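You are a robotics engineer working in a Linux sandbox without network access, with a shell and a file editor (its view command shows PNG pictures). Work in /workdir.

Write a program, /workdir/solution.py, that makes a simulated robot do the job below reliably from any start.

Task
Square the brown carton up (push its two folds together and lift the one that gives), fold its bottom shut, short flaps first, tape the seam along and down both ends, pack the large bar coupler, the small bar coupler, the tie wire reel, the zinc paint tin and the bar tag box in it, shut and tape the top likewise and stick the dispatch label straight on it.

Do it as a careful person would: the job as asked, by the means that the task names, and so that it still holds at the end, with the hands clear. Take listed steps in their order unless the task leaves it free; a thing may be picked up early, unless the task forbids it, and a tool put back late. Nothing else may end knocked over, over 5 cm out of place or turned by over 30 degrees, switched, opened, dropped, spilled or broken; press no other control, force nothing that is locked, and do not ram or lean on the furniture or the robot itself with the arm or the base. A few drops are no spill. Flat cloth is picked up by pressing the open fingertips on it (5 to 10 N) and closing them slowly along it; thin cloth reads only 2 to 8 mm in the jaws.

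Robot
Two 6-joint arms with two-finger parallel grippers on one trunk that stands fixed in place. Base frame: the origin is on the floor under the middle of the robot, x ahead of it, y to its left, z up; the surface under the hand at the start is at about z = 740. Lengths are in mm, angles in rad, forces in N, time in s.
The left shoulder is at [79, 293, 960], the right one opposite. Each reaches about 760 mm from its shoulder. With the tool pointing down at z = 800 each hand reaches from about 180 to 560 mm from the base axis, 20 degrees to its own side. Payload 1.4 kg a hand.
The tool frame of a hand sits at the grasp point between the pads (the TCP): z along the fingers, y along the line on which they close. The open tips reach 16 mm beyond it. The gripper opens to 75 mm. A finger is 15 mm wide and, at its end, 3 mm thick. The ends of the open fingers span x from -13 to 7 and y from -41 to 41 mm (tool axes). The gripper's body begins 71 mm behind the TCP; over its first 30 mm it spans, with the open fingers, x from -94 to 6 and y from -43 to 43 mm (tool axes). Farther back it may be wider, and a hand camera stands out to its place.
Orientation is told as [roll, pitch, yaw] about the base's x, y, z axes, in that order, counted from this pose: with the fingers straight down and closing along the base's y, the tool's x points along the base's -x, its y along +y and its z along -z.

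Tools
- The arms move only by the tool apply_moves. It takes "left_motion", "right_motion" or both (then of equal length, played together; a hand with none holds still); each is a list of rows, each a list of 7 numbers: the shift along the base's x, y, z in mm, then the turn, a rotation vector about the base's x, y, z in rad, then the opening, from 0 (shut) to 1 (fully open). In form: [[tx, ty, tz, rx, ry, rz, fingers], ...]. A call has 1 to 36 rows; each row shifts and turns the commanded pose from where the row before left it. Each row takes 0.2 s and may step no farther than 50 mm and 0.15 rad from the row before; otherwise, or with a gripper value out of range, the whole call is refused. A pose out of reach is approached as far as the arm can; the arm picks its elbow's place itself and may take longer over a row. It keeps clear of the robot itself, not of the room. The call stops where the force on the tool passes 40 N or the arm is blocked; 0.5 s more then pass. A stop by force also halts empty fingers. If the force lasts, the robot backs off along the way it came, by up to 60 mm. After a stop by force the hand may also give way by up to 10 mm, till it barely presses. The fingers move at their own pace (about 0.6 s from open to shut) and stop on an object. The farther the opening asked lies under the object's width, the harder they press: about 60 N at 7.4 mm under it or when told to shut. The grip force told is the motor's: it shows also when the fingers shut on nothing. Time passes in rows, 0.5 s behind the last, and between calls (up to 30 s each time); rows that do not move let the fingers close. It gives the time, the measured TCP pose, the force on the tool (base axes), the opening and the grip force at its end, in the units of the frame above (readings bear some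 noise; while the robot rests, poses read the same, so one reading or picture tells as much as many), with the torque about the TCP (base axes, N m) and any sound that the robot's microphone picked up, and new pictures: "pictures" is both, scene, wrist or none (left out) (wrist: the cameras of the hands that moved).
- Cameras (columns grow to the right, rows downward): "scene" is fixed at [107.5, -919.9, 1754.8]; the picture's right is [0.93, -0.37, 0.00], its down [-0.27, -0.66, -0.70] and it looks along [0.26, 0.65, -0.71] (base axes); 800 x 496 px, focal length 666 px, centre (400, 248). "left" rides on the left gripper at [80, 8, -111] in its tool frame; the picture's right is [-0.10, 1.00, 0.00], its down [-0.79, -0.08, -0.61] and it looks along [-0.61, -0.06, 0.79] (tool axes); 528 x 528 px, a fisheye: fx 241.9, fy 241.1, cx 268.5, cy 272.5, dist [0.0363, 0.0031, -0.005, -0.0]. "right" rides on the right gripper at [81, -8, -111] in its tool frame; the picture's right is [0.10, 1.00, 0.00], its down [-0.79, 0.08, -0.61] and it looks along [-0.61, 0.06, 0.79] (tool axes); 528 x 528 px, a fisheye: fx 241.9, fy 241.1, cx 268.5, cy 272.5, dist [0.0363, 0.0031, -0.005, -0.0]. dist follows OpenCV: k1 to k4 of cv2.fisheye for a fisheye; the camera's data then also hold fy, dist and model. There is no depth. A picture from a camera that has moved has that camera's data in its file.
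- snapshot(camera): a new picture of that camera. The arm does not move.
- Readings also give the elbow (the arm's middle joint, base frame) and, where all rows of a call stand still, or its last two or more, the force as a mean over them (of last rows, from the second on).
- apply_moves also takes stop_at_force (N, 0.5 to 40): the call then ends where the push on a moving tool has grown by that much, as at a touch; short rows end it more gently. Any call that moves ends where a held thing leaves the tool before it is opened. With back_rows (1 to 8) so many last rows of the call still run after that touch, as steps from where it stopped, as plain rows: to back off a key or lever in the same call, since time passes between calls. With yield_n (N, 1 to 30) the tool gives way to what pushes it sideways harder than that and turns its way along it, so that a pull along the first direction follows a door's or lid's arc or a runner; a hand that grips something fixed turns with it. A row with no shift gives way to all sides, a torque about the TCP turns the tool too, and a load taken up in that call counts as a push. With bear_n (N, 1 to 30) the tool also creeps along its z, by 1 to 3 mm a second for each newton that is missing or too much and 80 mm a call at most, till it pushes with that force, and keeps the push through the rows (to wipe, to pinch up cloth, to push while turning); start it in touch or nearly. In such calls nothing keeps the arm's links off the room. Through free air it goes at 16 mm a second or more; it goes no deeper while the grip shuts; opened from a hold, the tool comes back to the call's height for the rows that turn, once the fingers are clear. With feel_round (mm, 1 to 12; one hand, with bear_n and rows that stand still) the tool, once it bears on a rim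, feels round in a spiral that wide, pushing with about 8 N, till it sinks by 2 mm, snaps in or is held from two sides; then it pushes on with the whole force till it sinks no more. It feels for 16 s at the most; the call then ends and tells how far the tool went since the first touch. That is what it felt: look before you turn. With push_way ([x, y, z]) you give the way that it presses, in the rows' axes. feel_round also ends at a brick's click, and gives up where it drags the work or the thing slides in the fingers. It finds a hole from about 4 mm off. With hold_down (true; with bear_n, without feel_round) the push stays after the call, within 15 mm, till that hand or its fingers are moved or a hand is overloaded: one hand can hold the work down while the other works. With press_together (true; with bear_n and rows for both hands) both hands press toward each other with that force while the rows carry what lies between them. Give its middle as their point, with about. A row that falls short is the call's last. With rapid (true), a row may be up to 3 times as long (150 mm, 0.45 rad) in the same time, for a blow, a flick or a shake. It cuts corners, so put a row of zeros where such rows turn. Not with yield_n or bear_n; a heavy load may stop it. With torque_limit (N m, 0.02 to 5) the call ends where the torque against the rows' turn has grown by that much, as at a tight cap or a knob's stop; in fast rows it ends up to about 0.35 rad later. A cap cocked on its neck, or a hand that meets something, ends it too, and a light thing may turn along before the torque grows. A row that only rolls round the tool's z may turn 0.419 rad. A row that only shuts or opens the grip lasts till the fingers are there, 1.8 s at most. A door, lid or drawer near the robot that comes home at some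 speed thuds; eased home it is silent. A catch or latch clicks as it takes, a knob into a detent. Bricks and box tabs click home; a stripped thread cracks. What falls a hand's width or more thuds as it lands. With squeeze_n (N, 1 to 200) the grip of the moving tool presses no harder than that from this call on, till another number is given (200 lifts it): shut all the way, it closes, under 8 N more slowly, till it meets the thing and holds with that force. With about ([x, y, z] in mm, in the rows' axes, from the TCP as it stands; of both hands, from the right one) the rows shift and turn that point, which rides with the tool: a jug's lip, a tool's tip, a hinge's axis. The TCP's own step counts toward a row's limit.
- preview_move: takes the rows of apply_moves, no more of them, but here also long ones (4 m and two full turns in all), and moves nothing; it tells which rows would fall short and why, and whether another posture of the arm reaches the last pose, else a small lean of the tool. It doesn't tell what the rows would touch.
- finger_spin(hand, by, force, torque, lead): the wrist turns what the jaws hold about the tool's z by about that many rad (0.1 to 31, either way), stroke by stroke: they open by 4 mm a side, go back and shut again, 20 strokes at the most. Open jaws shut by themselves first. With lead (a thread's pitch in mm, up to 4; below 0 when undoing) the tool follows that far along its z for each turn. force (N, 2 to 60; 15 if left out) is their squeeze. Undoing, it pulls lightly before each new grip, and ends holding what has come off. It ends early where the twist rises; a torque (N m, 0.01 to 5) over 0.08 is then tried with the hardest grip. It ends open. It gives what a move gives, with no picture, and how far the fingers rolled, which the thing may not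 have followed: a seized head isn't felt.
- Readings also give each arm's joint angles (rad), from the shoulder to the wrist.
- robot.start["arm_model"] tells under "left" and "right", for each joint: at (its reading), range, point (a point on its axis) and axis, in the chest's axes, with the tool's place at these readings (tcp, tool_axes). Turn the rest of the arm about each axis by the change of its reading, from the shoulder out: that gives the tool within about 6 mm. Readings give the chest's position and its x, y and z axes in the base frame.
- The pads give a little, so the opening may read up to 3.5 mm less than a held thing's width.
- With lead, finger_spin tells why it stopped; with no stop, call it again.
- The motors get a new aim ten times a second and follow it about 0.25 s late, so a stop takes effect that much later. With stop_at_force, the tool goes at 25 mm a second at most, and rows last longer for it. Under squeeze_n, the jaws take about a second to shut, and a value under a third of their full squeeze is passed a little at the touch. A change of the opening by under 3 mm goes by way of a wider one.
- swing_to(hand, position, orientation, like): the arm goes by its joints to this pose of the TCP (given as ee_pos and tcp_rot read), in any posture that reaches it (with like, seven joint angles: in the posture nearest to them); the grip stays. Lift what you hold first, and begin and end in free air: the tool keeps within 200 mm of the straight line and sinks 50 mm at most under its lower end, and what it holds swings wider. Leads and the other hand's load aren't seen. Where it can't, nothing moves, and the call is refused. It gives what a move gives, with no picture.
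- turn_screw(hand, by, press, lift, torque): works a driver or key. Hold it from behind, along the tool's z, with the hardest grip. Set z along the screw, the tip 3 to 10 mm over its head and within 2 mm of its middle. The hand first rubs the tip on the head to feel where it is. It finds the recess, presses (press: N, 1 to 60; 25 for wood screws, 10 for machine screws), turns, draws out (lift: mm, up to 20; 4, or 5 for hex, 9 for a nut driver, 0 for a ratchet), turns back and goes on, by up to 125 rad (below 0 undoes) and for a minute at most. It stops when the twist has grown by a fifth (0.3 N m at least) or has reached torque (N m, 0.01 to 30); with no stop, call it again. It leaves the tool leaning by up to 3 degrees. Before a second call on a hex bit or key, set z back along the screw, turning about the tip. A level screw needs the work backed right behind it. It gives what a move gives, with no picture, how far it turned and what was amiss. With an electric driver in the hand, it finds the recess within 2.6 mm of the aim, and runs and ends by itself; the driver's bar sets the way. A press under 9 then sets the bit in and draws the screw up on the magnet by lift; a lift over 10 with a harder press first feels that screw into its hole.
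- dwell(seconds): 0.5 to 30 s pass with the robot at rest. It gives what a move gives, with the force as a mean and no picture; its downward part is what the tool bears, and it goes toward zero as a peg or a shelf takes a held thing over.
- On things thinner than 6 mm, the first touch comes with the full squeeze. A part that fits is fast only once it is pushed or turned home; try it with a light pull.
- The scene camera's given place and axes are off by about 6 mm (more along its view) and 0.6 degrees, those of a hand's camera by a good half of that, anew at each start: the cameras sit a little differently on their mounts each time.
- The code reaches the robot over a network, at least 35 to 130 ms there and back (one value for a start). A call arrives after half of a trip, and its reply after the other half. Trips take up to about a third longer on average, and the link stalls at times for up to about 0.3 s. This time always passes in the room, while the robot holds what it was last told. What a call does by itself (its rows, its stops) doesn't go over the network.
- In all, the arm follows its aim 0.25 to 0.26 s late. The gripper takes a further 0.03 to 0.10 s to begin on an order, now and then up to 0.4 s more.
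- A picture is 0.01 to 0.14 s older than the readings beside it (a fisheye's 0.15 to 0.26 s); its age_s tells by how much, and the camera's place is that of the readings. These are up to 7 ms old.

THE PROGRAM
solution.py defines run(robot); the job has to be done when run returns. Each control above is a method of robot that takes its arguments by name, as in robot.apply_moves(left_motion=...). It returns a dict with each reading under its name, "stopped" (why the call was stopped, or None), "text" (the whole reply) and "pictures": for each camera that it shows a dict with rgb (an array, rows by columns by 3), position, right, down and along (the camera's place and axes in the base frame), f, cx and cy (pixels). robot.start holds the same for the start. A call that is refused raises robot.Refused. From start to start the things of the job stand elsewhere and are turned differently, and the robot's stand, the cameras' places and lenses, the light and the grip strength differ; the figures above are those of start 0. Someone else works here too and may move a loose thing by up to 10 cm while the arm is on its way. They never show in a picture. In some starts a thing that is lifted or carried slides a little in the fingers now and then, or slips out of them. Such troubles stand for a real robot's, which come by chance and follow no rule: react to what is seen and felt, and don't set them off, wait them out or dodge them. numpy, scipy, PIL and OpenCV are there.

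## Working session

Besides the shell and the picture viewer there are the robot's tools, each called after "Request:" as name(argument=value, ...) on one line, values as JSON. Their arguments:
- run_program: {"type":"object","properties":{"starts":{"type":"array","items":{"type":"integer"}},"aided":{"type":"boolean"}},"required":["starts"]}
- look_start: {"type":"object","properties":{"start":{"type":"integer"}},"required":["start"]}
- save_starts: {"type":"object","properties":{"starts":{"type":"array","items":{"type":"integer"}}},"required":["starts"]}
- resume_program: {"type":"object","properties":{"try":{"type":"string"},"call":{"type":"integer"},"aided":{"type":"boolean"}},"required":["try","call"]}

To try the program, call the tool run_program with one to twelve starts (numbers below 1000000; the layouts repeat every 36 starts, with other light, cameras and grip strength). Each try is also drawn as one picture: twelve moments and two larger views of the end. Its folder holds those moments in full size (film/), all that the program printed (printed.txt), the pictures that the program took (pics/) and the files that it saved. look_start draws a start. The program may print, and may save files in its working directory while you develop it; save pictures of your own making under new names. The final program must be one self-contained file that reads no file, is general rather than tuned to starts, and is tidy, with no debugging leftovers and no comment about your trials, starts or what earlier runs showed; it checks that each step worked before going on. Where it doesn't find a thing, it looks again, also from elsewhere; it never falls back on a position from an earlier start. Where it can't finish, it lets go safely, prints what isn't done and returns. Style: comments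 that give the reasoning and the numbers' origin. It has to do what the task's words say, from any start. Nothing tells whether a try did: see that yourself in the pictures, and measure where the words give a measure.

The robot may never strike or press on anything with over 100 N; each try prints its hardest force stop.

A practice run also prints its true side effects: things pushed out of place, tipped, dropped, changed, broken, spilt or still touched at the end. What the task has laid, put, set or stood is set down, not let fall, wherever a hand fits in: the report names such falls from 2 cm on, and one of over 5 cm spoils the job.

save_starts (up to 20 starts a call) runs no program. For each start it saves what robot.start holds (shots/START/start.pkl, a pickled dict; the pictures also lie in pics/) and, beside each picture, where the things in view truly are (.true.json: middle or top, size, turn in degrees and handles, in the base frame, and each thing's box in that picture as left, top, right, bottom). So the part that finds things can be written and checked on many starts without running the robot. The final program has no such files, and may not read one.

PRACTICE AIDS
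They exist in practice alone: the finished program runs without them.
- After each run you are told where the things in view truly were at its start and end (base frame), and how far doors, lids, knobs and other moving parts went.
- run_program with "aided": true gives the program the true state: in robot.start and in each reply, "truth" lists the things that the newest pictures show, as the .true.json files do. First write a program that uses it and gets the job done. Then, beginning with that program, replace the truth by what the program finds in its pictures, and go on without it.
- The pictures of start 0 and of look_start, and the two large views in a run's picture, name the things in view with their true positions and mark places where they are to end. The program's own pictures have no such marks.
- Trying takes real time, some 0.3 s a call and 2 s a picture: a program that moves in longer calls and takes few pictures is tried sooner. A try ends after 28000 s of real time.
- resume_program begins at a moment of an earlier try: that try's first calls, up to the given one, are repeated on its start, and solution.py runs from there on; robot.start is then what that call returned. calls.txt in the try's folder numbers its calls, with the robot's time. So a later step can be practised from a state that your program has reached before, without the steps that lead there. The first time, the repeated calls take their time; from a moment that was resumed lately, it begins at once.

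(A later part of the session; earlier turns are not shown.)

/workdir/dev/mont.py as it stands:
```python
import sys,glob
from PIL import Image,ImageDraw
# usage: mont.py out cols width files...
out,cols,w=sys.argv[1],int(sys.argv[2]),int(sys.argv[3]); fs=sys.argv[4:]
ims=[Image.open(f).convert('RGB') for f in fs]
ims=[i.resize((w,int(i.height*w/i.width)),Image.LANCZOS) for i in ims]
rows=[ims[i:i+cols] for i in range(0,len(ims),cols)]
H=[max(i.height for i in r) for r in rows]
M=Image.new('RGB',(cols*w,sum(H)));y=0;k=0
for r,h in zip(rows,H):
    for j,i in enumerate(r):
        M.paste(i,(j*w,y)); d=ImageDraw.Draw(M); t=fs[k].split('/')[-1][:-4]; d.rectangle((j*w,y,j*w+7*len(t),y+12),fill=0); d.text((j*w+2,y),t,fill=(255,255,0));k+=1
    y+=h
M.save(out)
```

View /workdir/tmp/a.png

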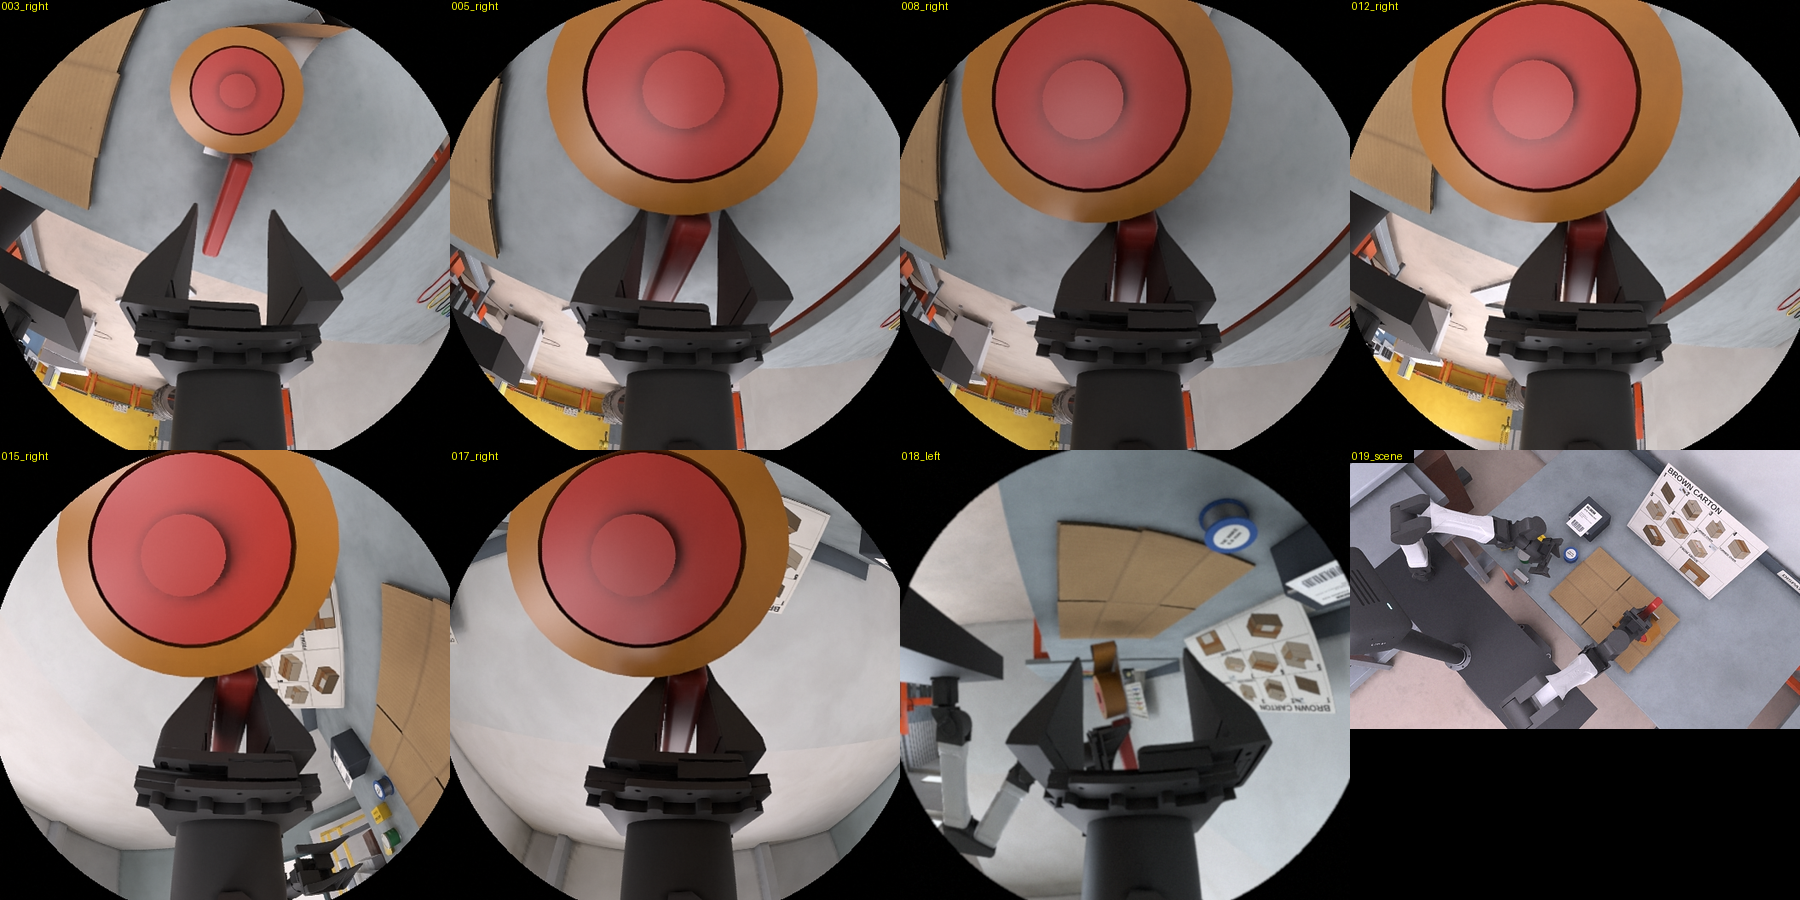

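```bash
cd /workdir && cat dev/drv.py && cat dev/kin.py && cat dev/mk.sh dev/last.sh && cat dev/p6.py
```

```text
np.set_printoptions(precision=1,suppress=True,linewidth=200)
HANDS=('left','right')
def grav(h,q):
    def U(q):
        p1,p2,p3,p4,p,R,B=chain(h,q)
        return 9.81e-3*(1.47*(p1+p2)[2]/2+0.98*(p2+p3)[2]/2+0.47*(p3+0.8*(p4-p3))[2]+0.4*(p4+20*R[:,2])[2]+0.6*(p4+80*R[:,2])[2])
    return -np.array([(U(q+1e-5*e)-U(q))/1e-5 for e in np.eye(6)])
CAL={'right':(np.radians([0.27,-0.42,0.06,-0.4,1.13,1.03]),np.array([0.37,0.79,0.81])*1.745,np.radians([-0.06,-0.57,0.22])),
     'left':(np.radians([0.28,0.19,-0.61,0.96,-1.0,0.87]),np.array([4.89,2.36,-1.11])*1.745,np.radians([0.21,-0.73,0.3]))}
def dq(h,q): return CAL[h][0]+math.radians(0.14)*grav(h,q)*[0,.3,.6,1,0,0]
def toread(h,p,R):
    q=ik(h,p-CAL[h][1],rv(-CAL[h][2])@R)
    if q is None: raise ValueError(f'unreachable {h} {p}')
    return fk(h,q-dq(h,q))
def totrue(h,p,R):
    q=ik(h,p,R); p,R=fk(h,q+dq(h,q)); return p+CAL[h][1],rv(CAL[h][2])@R
KJ=np.array([80,80,80,10,10,10.])
def jac(h,q):
    p,R=fk(h,q); J=np.zeros((6,6))
    for i in range(6):
        p1,R1=fk(h,q+1e-5*np.eye(6)[i]); J[:3,i]=(p1-p)/1e-5/1000; J[3:,i]=logR(R1@R.T)/1e-5
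    return J
Z6=np.zeros(6)
def W(F,r=(0,0,0)):
    F=np.array(F,float); return np.r_[F,np.cross(np.array(r)/1000,F)]
def tocmd(h,p,R,w):
    q=ik(h,p-CAL[h][1],rv(-CAL[h][2])@R)
    if q is None: raise ValueError(f'unreachable {h} {p}')
    return fk(h,q-dq(h,q)+jac(h,q).T@w/KJ)
class Drv:
    def __init__(s,robot):
        s.r=robot; s.o=robot.start; s.P={};s.R={};s.G={}; s.W={}; s.T={}; s.n=0; s.log=[]
        for h in HANDS: s.sync(h); s.G[h]=min(1,max(0,s.o[h+'_finger_gap']/75)) if s.o[h+'_finger_force']<3 else 0
        if 'INIT' in globals():
            s.P,s.R,s.W,s.G=[{h:np.array(v) if isinstance(v,list) else v for h,v in x.items()} for x in INIT[:4]]; s.n=INIT[4]; s.T=INIT[5]; s.log=[{}]*s.n
        s.note(s.o)
    def note(s,o):
        for t in o.get('truth',[]) or []: s.T[t['name'].replace('brown carton ','')]=t
        s.log.append({k:v for k,v in o.items() if k not in('pictures',)})
        s.log[-1]['drv']=[{h:np.array(v).tolist() for h,v in x.items()} for x in(s.P,s.R,s.W,s.G)]+[len(s.log)-1,dict(s.T)]
    def save(s): pickle.dump(s.log,open('log.pkl','wb'))
    def pose(s,h): return totrue(h,np.array(s.o[h+'_ee_pos']),rpyR(s.o[h+'_tcp_rot']))
    def sync(s,h): s.P[h],s.R[h]=s.pose(h); s.W[h]=Z6
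    def snap(s,*cs):
        for c in cs:
            o=s.r.snapshot(camera=c); s.note(o); s.n+=1
        return o['pictures'][c]
    def play(s,paths,tag='',**k):
        n=max(len(v) for v in paths.values())
        for h in paths: paths[h]=list(paths[h])+[paths[h][-1]]*(n-len(paths[h]))
        for h in paths:
            m=min(margin(h,*tocmd(h,p,R,w)) for p,R,g,w in paths[h])
            if m<0: print('!! margin',tag,h,m,ik(h,*paths[h][-1][:2]))
        for i in range(0,n,36):
            a={}
            for h,pa in paths.items():
                rows=[]
                for p,R,g,w in pa[i:i+36]:
                    p0,R0=tocmd(h,s.P[h],s.R[h],s.W[h]);p1,R1=tocmd(h,p,R,w); s.W[h]=w; rows.append([*map(float,p1-p0),*map(float,logR(R1@R0.T)),float(g)]); s.P[h],s.R[h],s.G[h]=p,R,g
                a[h+'_motion']=rows
            s.o=o=s.r.apply_moves(**a,**k); s.note(o); s.n+=1
            odd={x:y for x,y in o.items() if x not in('stopped','text','time_s','truth','pictures','chest position','chest axes') and not x.startswith(('left_','right_')) and 'joints allow' not in x}
            if odd or o['stopped']: print('   **',o['stopped'],odd)
            if o['stopped']: break
        for h in paths:
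            p,R=s.pose(h)
            print(f'{s.n} t{o["time_s"]} {tag} {h[0]}',p,'err',p-s.P[h],np.degrees(logR(R@s.R[h].T)),'F',o[h+'_wrist_force'],'gap',o[h+'_finger_gap'],o[h+'_finger_force'])
            if o['stopped'] or any('out of reach' in x for x in o): s.sync(h); s.log.pop(); s.note(o)
        return o
    def line(s,h,ways,v=30,w=0.12):
        out=[];p0,R0,g0,f0=s.P[h],s.R[h],s.G[h],s.W[h]
        for wy in ways:
            p,R,g,f=(list(wy)+[None,None,None])[:4]; f=f0 if f is None else f
            p=p0 if p is None else np.array(p,float); R=R0 if R is None else R; g=g0 if g is None else g
            r=logR(R@R0.T); n=int(max(1,np.ceil(np.linalg.norm(p-p0)/v),np.ceil((np.linalg.norm(r)+np.linalg.norm(f-f0)*0.03)/w)))
            out+=[(p0+(p-p0)*t,rv(r*t)@R0,g,f0+(f-f0)*t) for t in np.arange(1,n+1)/n]; p0,R0,g0,f0=p,R,g,f
        return out
    def jline(s,h,p,R,g=None,v=35,w=0.12):
        q0=ik(h,s.P[h],s.R[h]);q1=ik(h,p,R); g=s.G[h] if g is None else g
        n=1
        while True:
            ps=[fk(h,q0+(q1-q0)*t) for t in np.arange(n+1)/n]
            if all(np.linalg.norm(a[0]-b[0])<=v and np.linalg.norm(logR(a[1]@b[1].T))<=w for a,b in zip(ps,ps[1:])): break
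            n+=1
        return [(a,b,g,s.W[h]) for a,b in ps[1:]]
    def go(s,h,p=None,R=None,g=None,v=30,tag='',**k): return s.play({h:s.line(h,[(p,R,g)],v)},tag,**k)
    def jgo(s,h,p,R,g=None,tag='',**k): return s.play({h:s.jline(h,np.array(p,float),R,g)},tag,**k)
    def rel(s,h,d,**k): return s.go(h,s.P[h]+np.array(d,float),**k)
    def state(s):
        c=s.T.get('brown carton',{})
        cur={t['name'].replace('brown carton ','') for t in s.log[-1].get('truth',[])}
        print('      carton',c.get('centre'),c.get('yaw'),c.get('tilt'),' '.join(f"{''.join(w[0] for w in n.split())}={t['now']:.{1 if 'wall' in n else 0}f}{'' if n in cur else '?'}" for n,t in sorted(s.T.items(),key=lambda a:a[0].split()[::-1]) if 'now' in t))

class Fake:
    """dry run: kinematics only"""
    def __init__(s,start): s.start=dict(start); s.o=dict(start)
    def apply_moves(s,**k):
        o=dict(s.o)
        for h in HANDS:
            p=np.array(o[h+'_ee_pos']);R=rpyR(o[h+'_tcp_rot'])
            for r in k.get(h+'_motion',[]):
                assert np.linalg.norm(r[:3])<50 and np.linalg.norm(r[3:6])<0.15,r
                p=p+r[:3];R=rv(r[3:6])@R
            o[h+'_ee_pos']=p;o[h+'_tcp_rot']=Rrpy(R)
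        s.o=o;return o
    def snapshot(s,camera): return {'pictures':{camera:None}}
    def dwell(s,seconds): return s.o
def run(robot):
    import sys,io
    so=sys.stdout; sys.stdout=f=open('out.txt','w')
    d=Drv(robot)
    try: exp(d)
    finally:
        d.save(); f.close(); sys.stdout=so
TIP=np.array([-1,0,16.])
def at(p,R,t=TIP): return np.array(p,float)-R@t
def tip(d,h): p,R=d.pose(h); return p+R@TIP
def tips(d): print('      tips',tip(d,'left'),tip(d,'right'))
def wait(d,t):
    d.o=d.r.dwell(seconds=t);d.note(d.o);d.n+=1;print(d.n,'t',d.o['time_s'],'F',d.o['left_wrist_force'],d.o['right_wrist_force'])
import numpy as np, math, time, pickle
from scipy.spatial.transform import Rotation as Rot
DOWN=np.diag([-1.,1.,-1.])
def rv(v): return Rot.from_rotvec(np.asarray(v,float)).as_matrix()
def Rx(a): return rv([math.radians(a),0,0])
def Ry(a): return rv([0,math.radians(a),0])
def Rz(a): return rv([0,0,math.radians(a)])
def logR(R): return Rot.from_matrix(R).as_rotvec()
def rpyR(r): return Rot.from_euler('xyz',r).as_matrix()@DOWN
def Rrpy(R): return Rot.from_matrix(R@DOWN).as_euler('xyz')
SIDE={'left':1.0,'right':-1.0}
QLO=np.array([-2.583,-1.535,0.035,-1.535,0.035,-2.059]); QHI=np.array([3.019,2.059,3.054,1.535,3.106,2.059])
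UPPER,FORE,FORE_BEND,WRIST,HAND,CRANK,CHEST=264.0,252.24,0.2402,74.0,166.2,44.1,960.0
def _ry(a):
    c,s=math.cos(a),math.sin(a); return np.array([[c,0,s],[0,1,0],[-s,0,c]])
def _rz(a):
    c,s=math.cos(a),math.sin(a); return np.array([[c,-s,0],[s,c,0],[0,0,1]])
def _rx(a):
    c,s=math.cos(a),math.sin(a); return np.array([[1,0,0],[0,c,-s],[0,s,c]])
def chain(h,q):
    s=-SIDE[h]
    A=_rz(s*q[0]); p1=np.array([60,300*SIDE[h],CHEST])+20*A[:,0]
    p2=p1+UPPER*(A@_ry(q[1]))[:,2]
    p3=p2+FORE*(A@_ry(q[1]+q[2]-FORE_BEND))[:,2]
    B=A@_ry(q[1]+q[2]+q[3]); p4=p3+WRIST*B[:,2]
    R=B@_rx(s*(q[4]-math.pi/2))@_rz(s*q[5])
    return p1,p2,p3,p4,p4+HAND*R[:,2]+CRANK*R[:,0],R,B
def fk(h,q): return chain(h,q)[4:6]
def ik(h,p,R):
    s=-SIDE[h]
    w=np.asarray(p,float)-HAND*R[:,2]-CRANK*R[:,0]-[60,300*SIDE[h],CHEST]
    az=math.atan2(w[1],w[0]); L=_rz(-az)@R
    pitch=math.atan2(L[0,2],L[2,2])
    if pitch<-0.8: pitch+=2*math.pi
    lean=-math.asin(max(-1,min(1,L[1,2])))
    M=_rx(-lean)@_ry(-pitch)@L; roll=math.atan2(M[1,0],M[0,0])
    r=math.hypot(w[0],w[1])-20-WRIST*math.sin(pitch); z=w[2]-WRIST*math.cos(pitch)
    c=(r*r+z*z-UPPER**2-FORE**2)/(2*UPPER*FORE)
    if abs(c)>1: return None
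    e=math.acos(c)
    q1=math.atan2(r,z)-math.atan2(FORE*math.sin(e),UPPER+FORE*c)
    q2=e+FORE_BEND
    return np.array([s*az,q1,q2,pitch-q1-q2,math.pi/2+s*lean,s*roll])
def margin(h,p,R):
    q=ik(h,p,R)
    if q is None: return -1.0
    return float(min((q-QLO).min(),(QHI-q).min(),q[2]-FORE_BEND-0.2))
def unit(v):
    v=np.asarray(v,float); return v/np.linalg.norm(v)
def axes(z,x=None,y=None):
    z=unit(z)
    if x is not None: y=unit(np.cross(z,x)); x=np.cross(y,z)
    else: x=unit(np.cross(y,z)); y=np.cross(z,x)
    return np.column_stack([x,y,z])
#!/bin/bash
# mk.sh exp.py [run-dir call] : build solution.py and dry-run it for reach
cd /workdir; cat dev/kin.py dev/drv.py $1 > solution.py
cd tmp; python3 - $2 $3 <<'P'
import sys,runpy,pickle
if len(sys.argv)>2:
    L=pickle.load(open(f'/workdir/runs/{sys.argv[1]}/log.pkl','rb'))[:int(sys.argv[2])+1]; st=dict([o for o in L if 'left_ee_pos' in o][-1]); st.pop('drv',0)
    open('/workdir/solution.py','a').write('INIT='+repr(L[-1]['drv'])+'\n')
else: st=pickle.load(open('/workdir/runs/009_start4/log.pkl','rb'))[0]
m=runpy.run_path('/workdir/solution.py')
m['run'](m['Fake'](st))
P
grep '!!' out.txt; echo built
#!/bin/bash
cd /workdir/runs; r=$(ls | tail -1); echo $r; cat $r/out.txt; cd $r/pics; python3 /workdir/dev/mont.py /workdir/tmp/a.png ${1:-4} ${2:-420} $(ls *.png | grep -v ^000 | tail -n ${3:-12})
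def exp(d):
    G=Rz(-158)@DOWN
    RL=axes([0.2,-1,-0.05],x=[0,0,-1]);RL=Rz(-70)@Ry(-50)@DOWN
    d.play({'right':d.jline('right',np.array([464,-595,860.]),G,.7),'left':d.jline('left',np.array([380,0,900.]),RL,1)});d.snap('right')
    d.go('right',[464,-595,760],v=15);d.snap('right');print(d.T.get('red tape gun'))
    d.go('right',g=0);wait(d,1);print(d.o['right_ft_torque']);d.snap('right');print(d.T.get('red tape gun'))
    d.go('right',[464,-595,850],v=10);wait(d,1);print(d.o['right_ft_torque']);d.snap('right');print(d.T.get('red tape gun'))
    N=Ry(-90)@DOWN
    d.jgo('right',[500,-450,1030],Rx(-70)@N);d.snap('right');print(d.o['right_ft_torque'],d.T.get('red tape gun'))
    d.jgo('right',[470,-330,1030],N);d.snap('right','left','scene');print(d.o['right_ft_torque'],d.T.get('red tape gun'))
    print(d.T.keys())
```

View /workdir/start0/pics/000_scene.png

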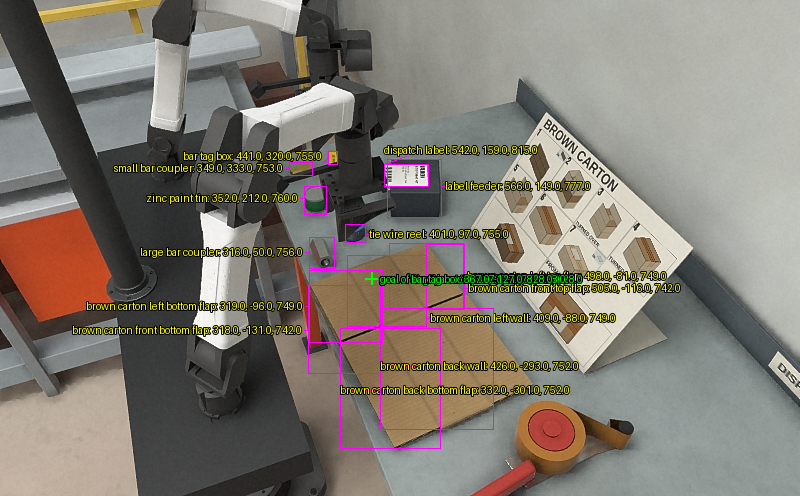

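```bash
cd /workdir && ls runs; ls runs/018_start4/pics runs/018_start4/film; cat runs/018_start4/out.txt; cat shots/4/pics/000_scene.true.json | head -150
```

```text
003_start4
004_start4
005_start4
006_start11
006_start34
006_start4
006_start5
007_start4
008_start4
009_start4
010_start4
011_start4
012_start4
013_start4
014_start4
015_start4
016_start4
017_start4
018_start4
runs/018_start4/film:
00_0s.png
01_0s.png
02_5s.png
03_5s.png
04_13s.png
05_13s.png
06_22s.png
07_22s.png
08_26s.png
09_26s.png
10_26s.png
11_26s.png

runs/018_start4/pics:
000_left.json
000_left.png
000_right.json
000_right.png
000_scene.json
000_scene.png
003_right.json
003_right.png
005_right.json
005_right.png
008_right.json
008_right.png
012_right.json
012_right.png
015_right.json
015_right.png
017_right.json
017_right.png
018_left.json
018_left.png
019_scene.json
019_scene.png
1 t5.3  r [ 462.9 -591.3  860.5] err [-1.1  3.7  0.5] [-0.2  0.1  0.2] F [-1.2, 1.7, 0.4] gap 53.1 0.2
1 t5.3  l [381.3   1.2 897.5] err [ 1.3  1.2 -2.5] [0.5 0.4 0.7] F [-0.1, 0.3, 0.5] gap 75.0 0.1
3 t7.5  r [ 464.6 -596.2  763.1] err [ 0.6 -1.2  3.1] [-0.3 -0.1 -0. ] F [1.3, -0.9, -0.1] gap 53.1 0.1
{'name': 'red tape gun', 'centre': [504.0, -571.0, 769.0], 'size': [307.0, 125.0, 58.0], 'yaw': 10.0, 'tilt': 0, 'foot_top_z': [740.0, 798.0], 'handles': [[415.0, -604.0, 769.0]]}
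5 t8.6  r [ 465.4 -597.6  762.2] err [ 1.4 -2.6  2.2] [-0.8 -0.2  0.1] F [0.3, -0.4, 0.7] gap 21.9 55.2
6 t 10.2 F [0.1, 0.0, -0.3] [0.8, -0.3, 1.0]
[0.03, 0.27, 0.0]
{'name': 'red tape gun', 'centre': [498.0, -566.0, 770.0], 'size': [307.0, 125.0, 58.0], 'yaw': 22.0, 'tilt': 1, 'foot_top_z': [739.0, 800.0], 'handles': [[417.0, -617.0, 769.0]]}
8 t12.8  r [ 455.5 -590.9  826.9] err [ -8.5   4.1 -23.1] [ 0.9  3.5 -0.1] F [-0.2, 0.1, -4.4] gap 21.9 55.0
9 t 14.4 F [-0.2, -1.1, 0.3] [0.4, -0.7, -3.5]
[-0.14, 0.2, 0.01]
{'name': 'red tape gun', 'centre': [487.0, -561.0, 833.0], 'size': [307.0, 125.0, 58.0], 'yaw': 22.0, 'tilt': 3, 'foot_top_z': [795.0, 870.0], 'handles': [[407.0, -612.0, 836.0]]}
11 t22.3  r [ 493.2 -449.9  980.2] err [ -6.8   0.1 -49.8] [ 5.9  8.1 -0.4] F [1.0, 0.0, -4.0] gap 21.9 54.7
[0.3, 0.01, -0.06] {'name': 'red tape gun', 'centre': [480.0, -495.0, 978.0], 'size': [307.0, 125.0, 58.0], 'yaw': -98.0, 'tilt': 81, 'foot_top_z': [851.0, 1106.0], 'handles': [[489.0, -404.0, 1004.0]]}
13 t25.4  r [ 461.8 -329.9  991.2] err [ -8.2   0.1 -38.8] [1.3 7.2 0.2] F [-1.2, 0.2, -4.2] gap 21.9 55.0
[0.03, -0.13, -0.01] {'name': 'red tape gun', 'centre': [444.0, -347.0, 952.0], 'size': [307.0, 125.0, 58.0], 'yaw': 169.0, 'tilt': 79, 'foot_top_z': [794.0, 1111.0], 'handles': [[461.0, -333.0, 1045.0]]}
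dict_keys(['brown carton', 'large bar coupler', 'inside', 'small bar coupler', 'tie wire reel', 'zinc paint tin', 'bar tag box', 'dispatch label', 'left bottom flap', 'front bottom flap', 'left wall', 'label feeder', 'back bottom flap', 'left top flap', 'back wall', 'front top flap', 'red tape gun', 'right wall', 'right top flap', 'right bottom flap', 'back top flap'])
{"time_s": 0.0, "things": [{"name": "brown carton", "centre": [460.0, -145.0, 742.0], "size": [240.0, 101.0, 4.0], "yaw": -90.0, "tilt": 0, "foot_top_z": [740.0, 743.0]}, {"name": "large bar coupler", "centre": [297.0, 89.0, 756.0], "size": [37.0, 60.0, 32.0], "yaw": -177.0, "tilt": 0, "foot_top_z": [740.0, 772.0], "box": [289, 210, 318, 240]}, {"name": "brown carton inside", "top": [415.0, -145.0, 828.0], "size": [228.0, 158.0], "yaw": -90.0}, {"name": "small bar coupler", "centre": [340.0, 220.0, 753.0], "size": [30.0, 50.0, 26.0], "yaw": -120.0, "tilt": 0, "foot_top_z": [740.0, 766.0], "box": [266, 162, 292, 180]}, {"name": "tie wire reel", "centre": [488.0, 22.0, 755.0], "size": [56.0, 56.0, 30.0], "yaw": 95.0, "tilt": 0, "foot_top_z": [740.0, 770.0], "box": [379, 172, 406, 202]}, {"name": "zinc paint tin", "centre": [362.0, 138.0, 760.0], "size": [52.0, 52.0, 40.0], "yaw": 86.0, "tilt": 0, "foot_top_z": [740.0, 780.0], "box": [298, 174, 324, 203]}, {"name": "bar tag box", "centre": [444.0, 137.0, 755.0], "size": [75.0, 45.0, 30.0], "yaw": 88.0, "tilt": 0, "foot_top_z": [740.0, 770.0], "box": [321, 144, 348, 175]}, {"name": "dispatch label", "centre": [605.0, 70.0, 815.0], "size": [76.0, 114.0, 0.0], "yaw": -90.0, "tilt": 0, "foot_top_z": [814.0, 816.0], "box": [384, 96, 448, 154]}, {"name": "brown carton left bottom flap", "centre": [370.0, -110.0, 749.0], "handles": [[335.0, -137.0, 750.0]], "moves":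 "turns", "axis": [0.0, -1.0, 0.03], "pivot": [413.0, -110.0, 749.0], "now": 0.0, "shut_open": [90.0, 0.0], "box": [372, 229, 439, 310]}, {"name": "brown carton front bottom flap", "centre": [366.0, -145.0, 742.0], "handles": [[331.0, -106.0, 742.0]], "moves": "turns", "axis": [0.0, 1.0, 0.0], "pivot": [409.0, -145.0, 742.0], "now": 0.0, "shut_open": [90.0, 0.0], "box": [375, 278, 439, 337]}, {"name": "brown carton left wall", "centre": [460.0, -110.0, 749.0], "moves": "turns", "axis": [-1.0, 0.0, 0.0], "pivot": [460.0, -195.0, 750.0], "now": 2.0, "shut_open": [90.0, 0.0], "box": [385, 197, 472, 282]}, {"name": "label feeder", "centre": [631.0, 70.0, 777.0], "size": [120.0, 118.0, 75.0], "yaw": -90.0, "tilt": 0, "foot_top_z": [740.0, 815.0], "box": [389, 82, 464, 164]}, {"name": "brown carton back bottom flap", "centre": [366.0, -315.0, 752.0], "handles": [[331.0, -354.0, 752.0]], "moves": "turns", "axis": [0.0, -1.0, 0.0], "pivot": [409.0, -315.0, 752.0], "now": 0.0, "shut_open": [90.0, 0.0], "box": [411, 285, 524, 398]}, {"name": "brown carton left top flap", "centre": [550.0, -110.0, 749.0], "handles": [[585.0, -110.0, 749.0]], "moves": "turns", "axis": [0.0, 1.0, -0.03], "pivot": [507.0, -110.0, 749.0], "now": 0.0, "shut_open": [90.0, 0.0], "box": [416, 172, 499, 250]}, {"name": "brown carton back wall", "centre": [460.0, -315.0, 752.0], "moves": "turns", "axis": [-1.0, 0.0, 0.0], "pivot": [460.0, -435.0, 750.0], "now": 178.0, "shut_open": [90.0, 0.0], "box": [439, 250, 560, 368]}, {"name": "brown carton front top flap", "centre": [554.0, -145.0, 742.0], "handles": [[589.0, -145.0, 742.0]], "moves": "turns", "axis": [0.0, -1.0, 0.0], "pivot": [511.0, -145.0, 742.0], "now": 0.0, "shut_open": [90.0, 0.0], "box": [444, 172, 502, 251]}]}
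```

```bash
cd /workdir/runs/018_start4/pics && python3 /workdir/dev/mont.py /workdir/tmp/a.png 2 800 018_left.png 019_scene.png 003_right.png 017_right.png
```

```text
(no output)
```

View /workdir/tmp/a.png

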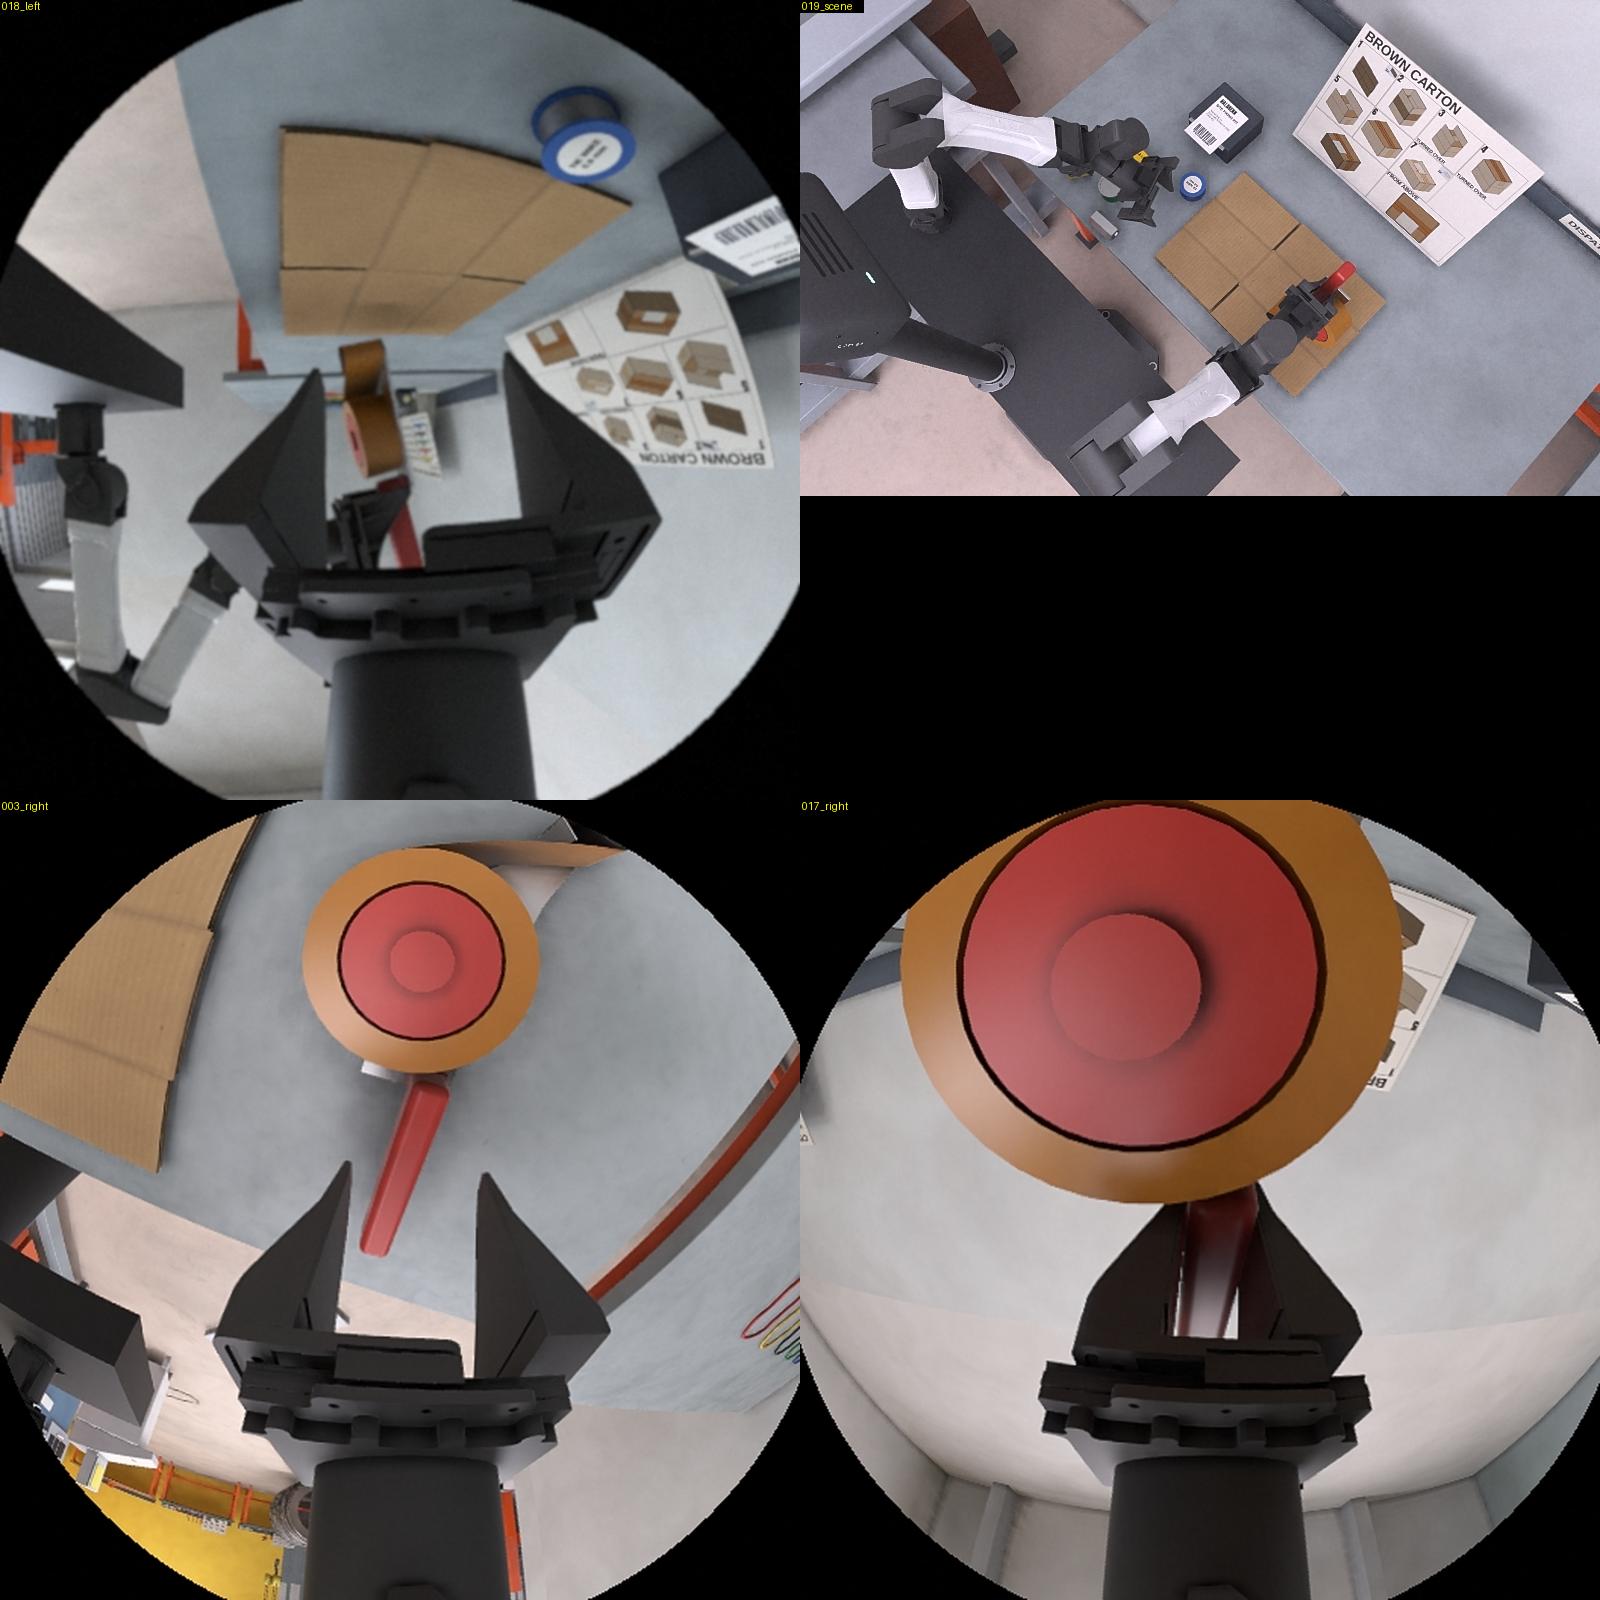

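```bash
cd /workdir && ls runs/00[3-6]*/pics/*.png | head -120 | tr '\n' ' '; cat dev/cam.py dev/crop.py; ls dev tmp
```

```text
runs/003_start4/pics/000_left.png runs/003_start4/pics/000_right.png runs/003_start4/pics/000_scene.png runs/003_start4/pics/001_right.png runs/003_start4/pics/001_scene.png runs/003_start4/pics/002_right.png runs/003_start4/pics/003_right.png runs/003_start4/pics/004_right.png runs/003_start4/pics/005_right.png runs/003_start4/pics/005_scene.png runs/003_start4/pics/006_right.png runs/003_start4/pics/010_right.png runs/003_start4/pics/010_scene.png runs/003_start4/pics/012_right.png runs/003_start4/pics/012_scene.png runs/003_start4/pics/013_right.png runs/003_start4/pics/013_scene.png runs/003_start4/pics/014_left.png runs/003_start4/pics/014_scene.png runs/003_start4/pics/016_left.png runs/003_start4/pics/019_left.png runs/003_start4/pics/021_left.png runs/003_start4/pics/024_left.png runs/003_start4/pics/026_left.png runs/004_start4/pics/000_left.png runs/004_start4/pics/000_right.png runs/004_start4/pics/000_scene.png runs/004_start4/pics/002_right.png runs/004_start4/pics/006_left.png runs/004_start4/pics/009_left.png runs/004_start4/pics/011_left.png runs/004_start4/pics/012_right.png runs/004_start4/pics/015_right.png runs/004_start4/pics/017_right.png runs/004_start4/pics/019_right.png runs/004_start4/pics/022_right.png runs/004_start4/pics/024_right.png runs/004_start4/pics/027_right.png runs/005_start4/pics/000_left.png runs/005_start4/pics/000_right.png runs/005_start4/pics/000_scene.png runs/005_start4/pics/006_left.png runs/005_start4/pics/007_right.png runs/005_start4/pics/008_scene.png runs/005_start4/pics/011_left.png runs/005_start4/pics/012_right.png runs/005_start4/pics/016_left.png runs/005_start4/pics/017_scene.png runs/005_start4/pics/020_left.png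 runs/005_start4/pics/021_scene.png runs/005_start4/pics/027_left.png runs/005_start4/pics/028_scene.png runs/005_start4/pics/030_left.png runs/005_start4/pics/031_scene.png runs/005_start4/pics/034_scene.png runs/006_start11/pics/000_left.png runs/006_start11/pics/000_right.png runs/006_start11/pics/000_scene.png runs/006_start11/pics/001_scene.png runs/006_start11/pics/003_right.png runs/006_start11/pics/005_right.png runs/006_start11/pics/006_right.png runs/006_start11/pics/007_right.png runs/006_start11/pics/009_right.png runs/006_start11/pics/011_right.png runs/006_start11/pics/012_right.png runs/006_start11/pics/014_right.png runs/006_start11/pics/015_right.png runs/006_start11/pics/017_right.png runs/006_start11/pics/018_right.png runs/006_start11/pics/019_right.png runs/006_start11/pics/020_right.png runs/006_start11/pics/022_right.png runs/006_start11/pics/023_right.png runs/006_start11/pics/025_right.png runs/006_start11/pics/026_right.png runs/006_start11/pics/028_right.png runs/006_start11/pics/029_right.png runs/006_start11/pics/031_right.png runs/006_start11/pics/032_right.png runs/006_start11/pics/034_right.png runs/006_start11/pics/037_left.png runs/006_start11/pics/038_left.png runs/006_start11/pics/040_left.png runs/006_start11/pics/041_left.png runs/006_start11/pics/043_left.png runs/006_start11/pics/044_left.png runs/006_start11/pics/046_left.png runs/006_start11/pics/047_left.png runs/006_start11/pics/048_left.png runs/006_start11/pics/050_left.png runs/006_start11/pics/051_left.png runs/006_start11/pics/053_left.png runs/006_start11/pics/054_left.png runs/006_start11/pics/056_left.png runs/006_start11/pics/057_left.png runs/006_start11/pics/058_left.png runs/006_start11/pics/060_left.png runs/006_start11/pics/061_left.png runs/006_start11/pics/063_left.png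 runs/006_start11/pics/064_left.png runs/006_start11/pics/066_left.png runs/006_start11/pics/067_left.png runs/006_start11/pics/070_scene.png runs/006_start34/pics/000_left.png runs/006_start34/pics/000_right.png runs/006_start34/pics/000_scene.png runs/006_start34/pics/001_scene.png runs/006_start4/pics/000_left.png runs/006_start4/pics/000_right.png runs/006_start4/pics/000_scene.png runs/006_start4/pics/001_scene.png runs/006_start4/pics/003_right.png runs/006_start4/pics/005_right.png runs/006_start4/pics/006_right.png runs/006_start4/pics/008_right.png runs/006_start4/pics/010_right.png runs/006_start4/pics/011_right.png runs/006_start4/pics/013_right.png runs/006_start4/pics/014_right.png import numpy as np, cv2, json, pickle
from PIL import Image
def project(c,P):
    P=np.asarray(P,float); d=P-np.asarray(c['position'])
    x=d@np.asarray(c['right']); y=d@np.asarray(c['down']); z=d@np.asarray(c['along'])
    if c.get('model')=='fisheye':
        r=np.hypot(x,y)+1e-9; t=np.arctan2(r,z); k=c['dist']
        td=t*(1+k[0]*t**2+k[1]*t**4+k[2]*t**6+k[3]*t**8)
        return np.stack([c['cx']+c['f']*td*x/r, c['cy']+c['fy']*td*y/r],-1)
    z=np.where(z>1,z,1e-3)
    return np.stack([c['cx']+c['f']*x/z, c['cy']+c['f']*y/z],-1)
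def ray(c,uv):
    uv=np.asarray(uv,float)
    x=(uv[...,0]-c['cx'])/c['f']; y=(uv[...,1]-c['cy'])/c.get('fy',c['f'])
    if c.get('model')=='fisheye':
        td=np.hypot(x,y)+1e-9; t=td.copy(); k=c['dist']
        for _ in range(10): t=td/(1+k[0]*t**2+k[1]*t**4+k[2]*t**6+k[3]*t**8)
        v=np.stack([np.sin(t)*x/td,np.sin(t)*y/td,np.cos(t)],-1)
    else:
        v=np.stack([x,y,np.ones_like(x)],-1); v/=np.linalg.norm(v,axis=-1,keepdims=True)
    return v@np.array([c['right'],c['down'],c['along']])
def onz(c,uv,z):
    d=ray(c,uv); p=np.asarray(c['position']); return p+d*((z-p[2])/d[...,2])[...,None]
def ortho(c,x0,x1,y0,y1,z,s=1.0):
    X,Y=np.meshgrid(np.arange(x1,x0,-s),np.arange(y1,y0,-s),indexing='ij')
    uv=project(c,np.stack([X,Y,np.full_like(X,z)],-1)).astype(np.float32)
    return cv2.remap(c['rgb'],uv[...,0],uv[...,1],cv2.INTER_CUBIC)
def load(p):
    c=json.load(open(p.replace('.png','.json'))); c['rgb']=np.array(Image.open(p).convert('RGB')); return c
def tri(obs):
    A=np.zeros((3,3));b=np.zeros(3)
    for c,uv in obs:
        d=ray(c,uv);M=np.eye(3)-np.outer(d,d);A+=M;b+=M@np.asarray(c['position'])
    return np.linalg.solve(A,b)
import sys
from PIL import Image,ImageDraw
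# crop.py cols scale x0 y0 x1 y1 files
cols=int(sys.argv[1]);sc=float(sys.argv[2]);b=list(map(int,sys.argv[3:7]));fs=sys.argv[7:]
w,h=int((b[2]-b[0])*sc),int((b[3]-b[1])*sc)
M=Image.new('RGB',(w*cols,h*((len(fs)+cols-1)//cols)))
for i,f in enumerate(fs):
    im=Image.open(f).convert('RGB').crop(b).resize((w,h),Image.BICUBIC); ImageDraw.Draw(im).text((3,3),f[-28:],fill='yellow'); M.paste(im,(i%cols*w,i//cols*h))
M.save('/workdir/tmp/a.png')
dev:
cal1.py
cal2.py
cal3.py
cam.py
crop.py
drv.py
kin.py
last.sh
mk.sh
mont.py
p1.py
p2.py
p3.py
p4.py
p5.py
p6.py

tmp:
a.png
b.png
cal.pkl
k.py
log.pkl
m0.png
m1.png
m2.png
out.txt
```

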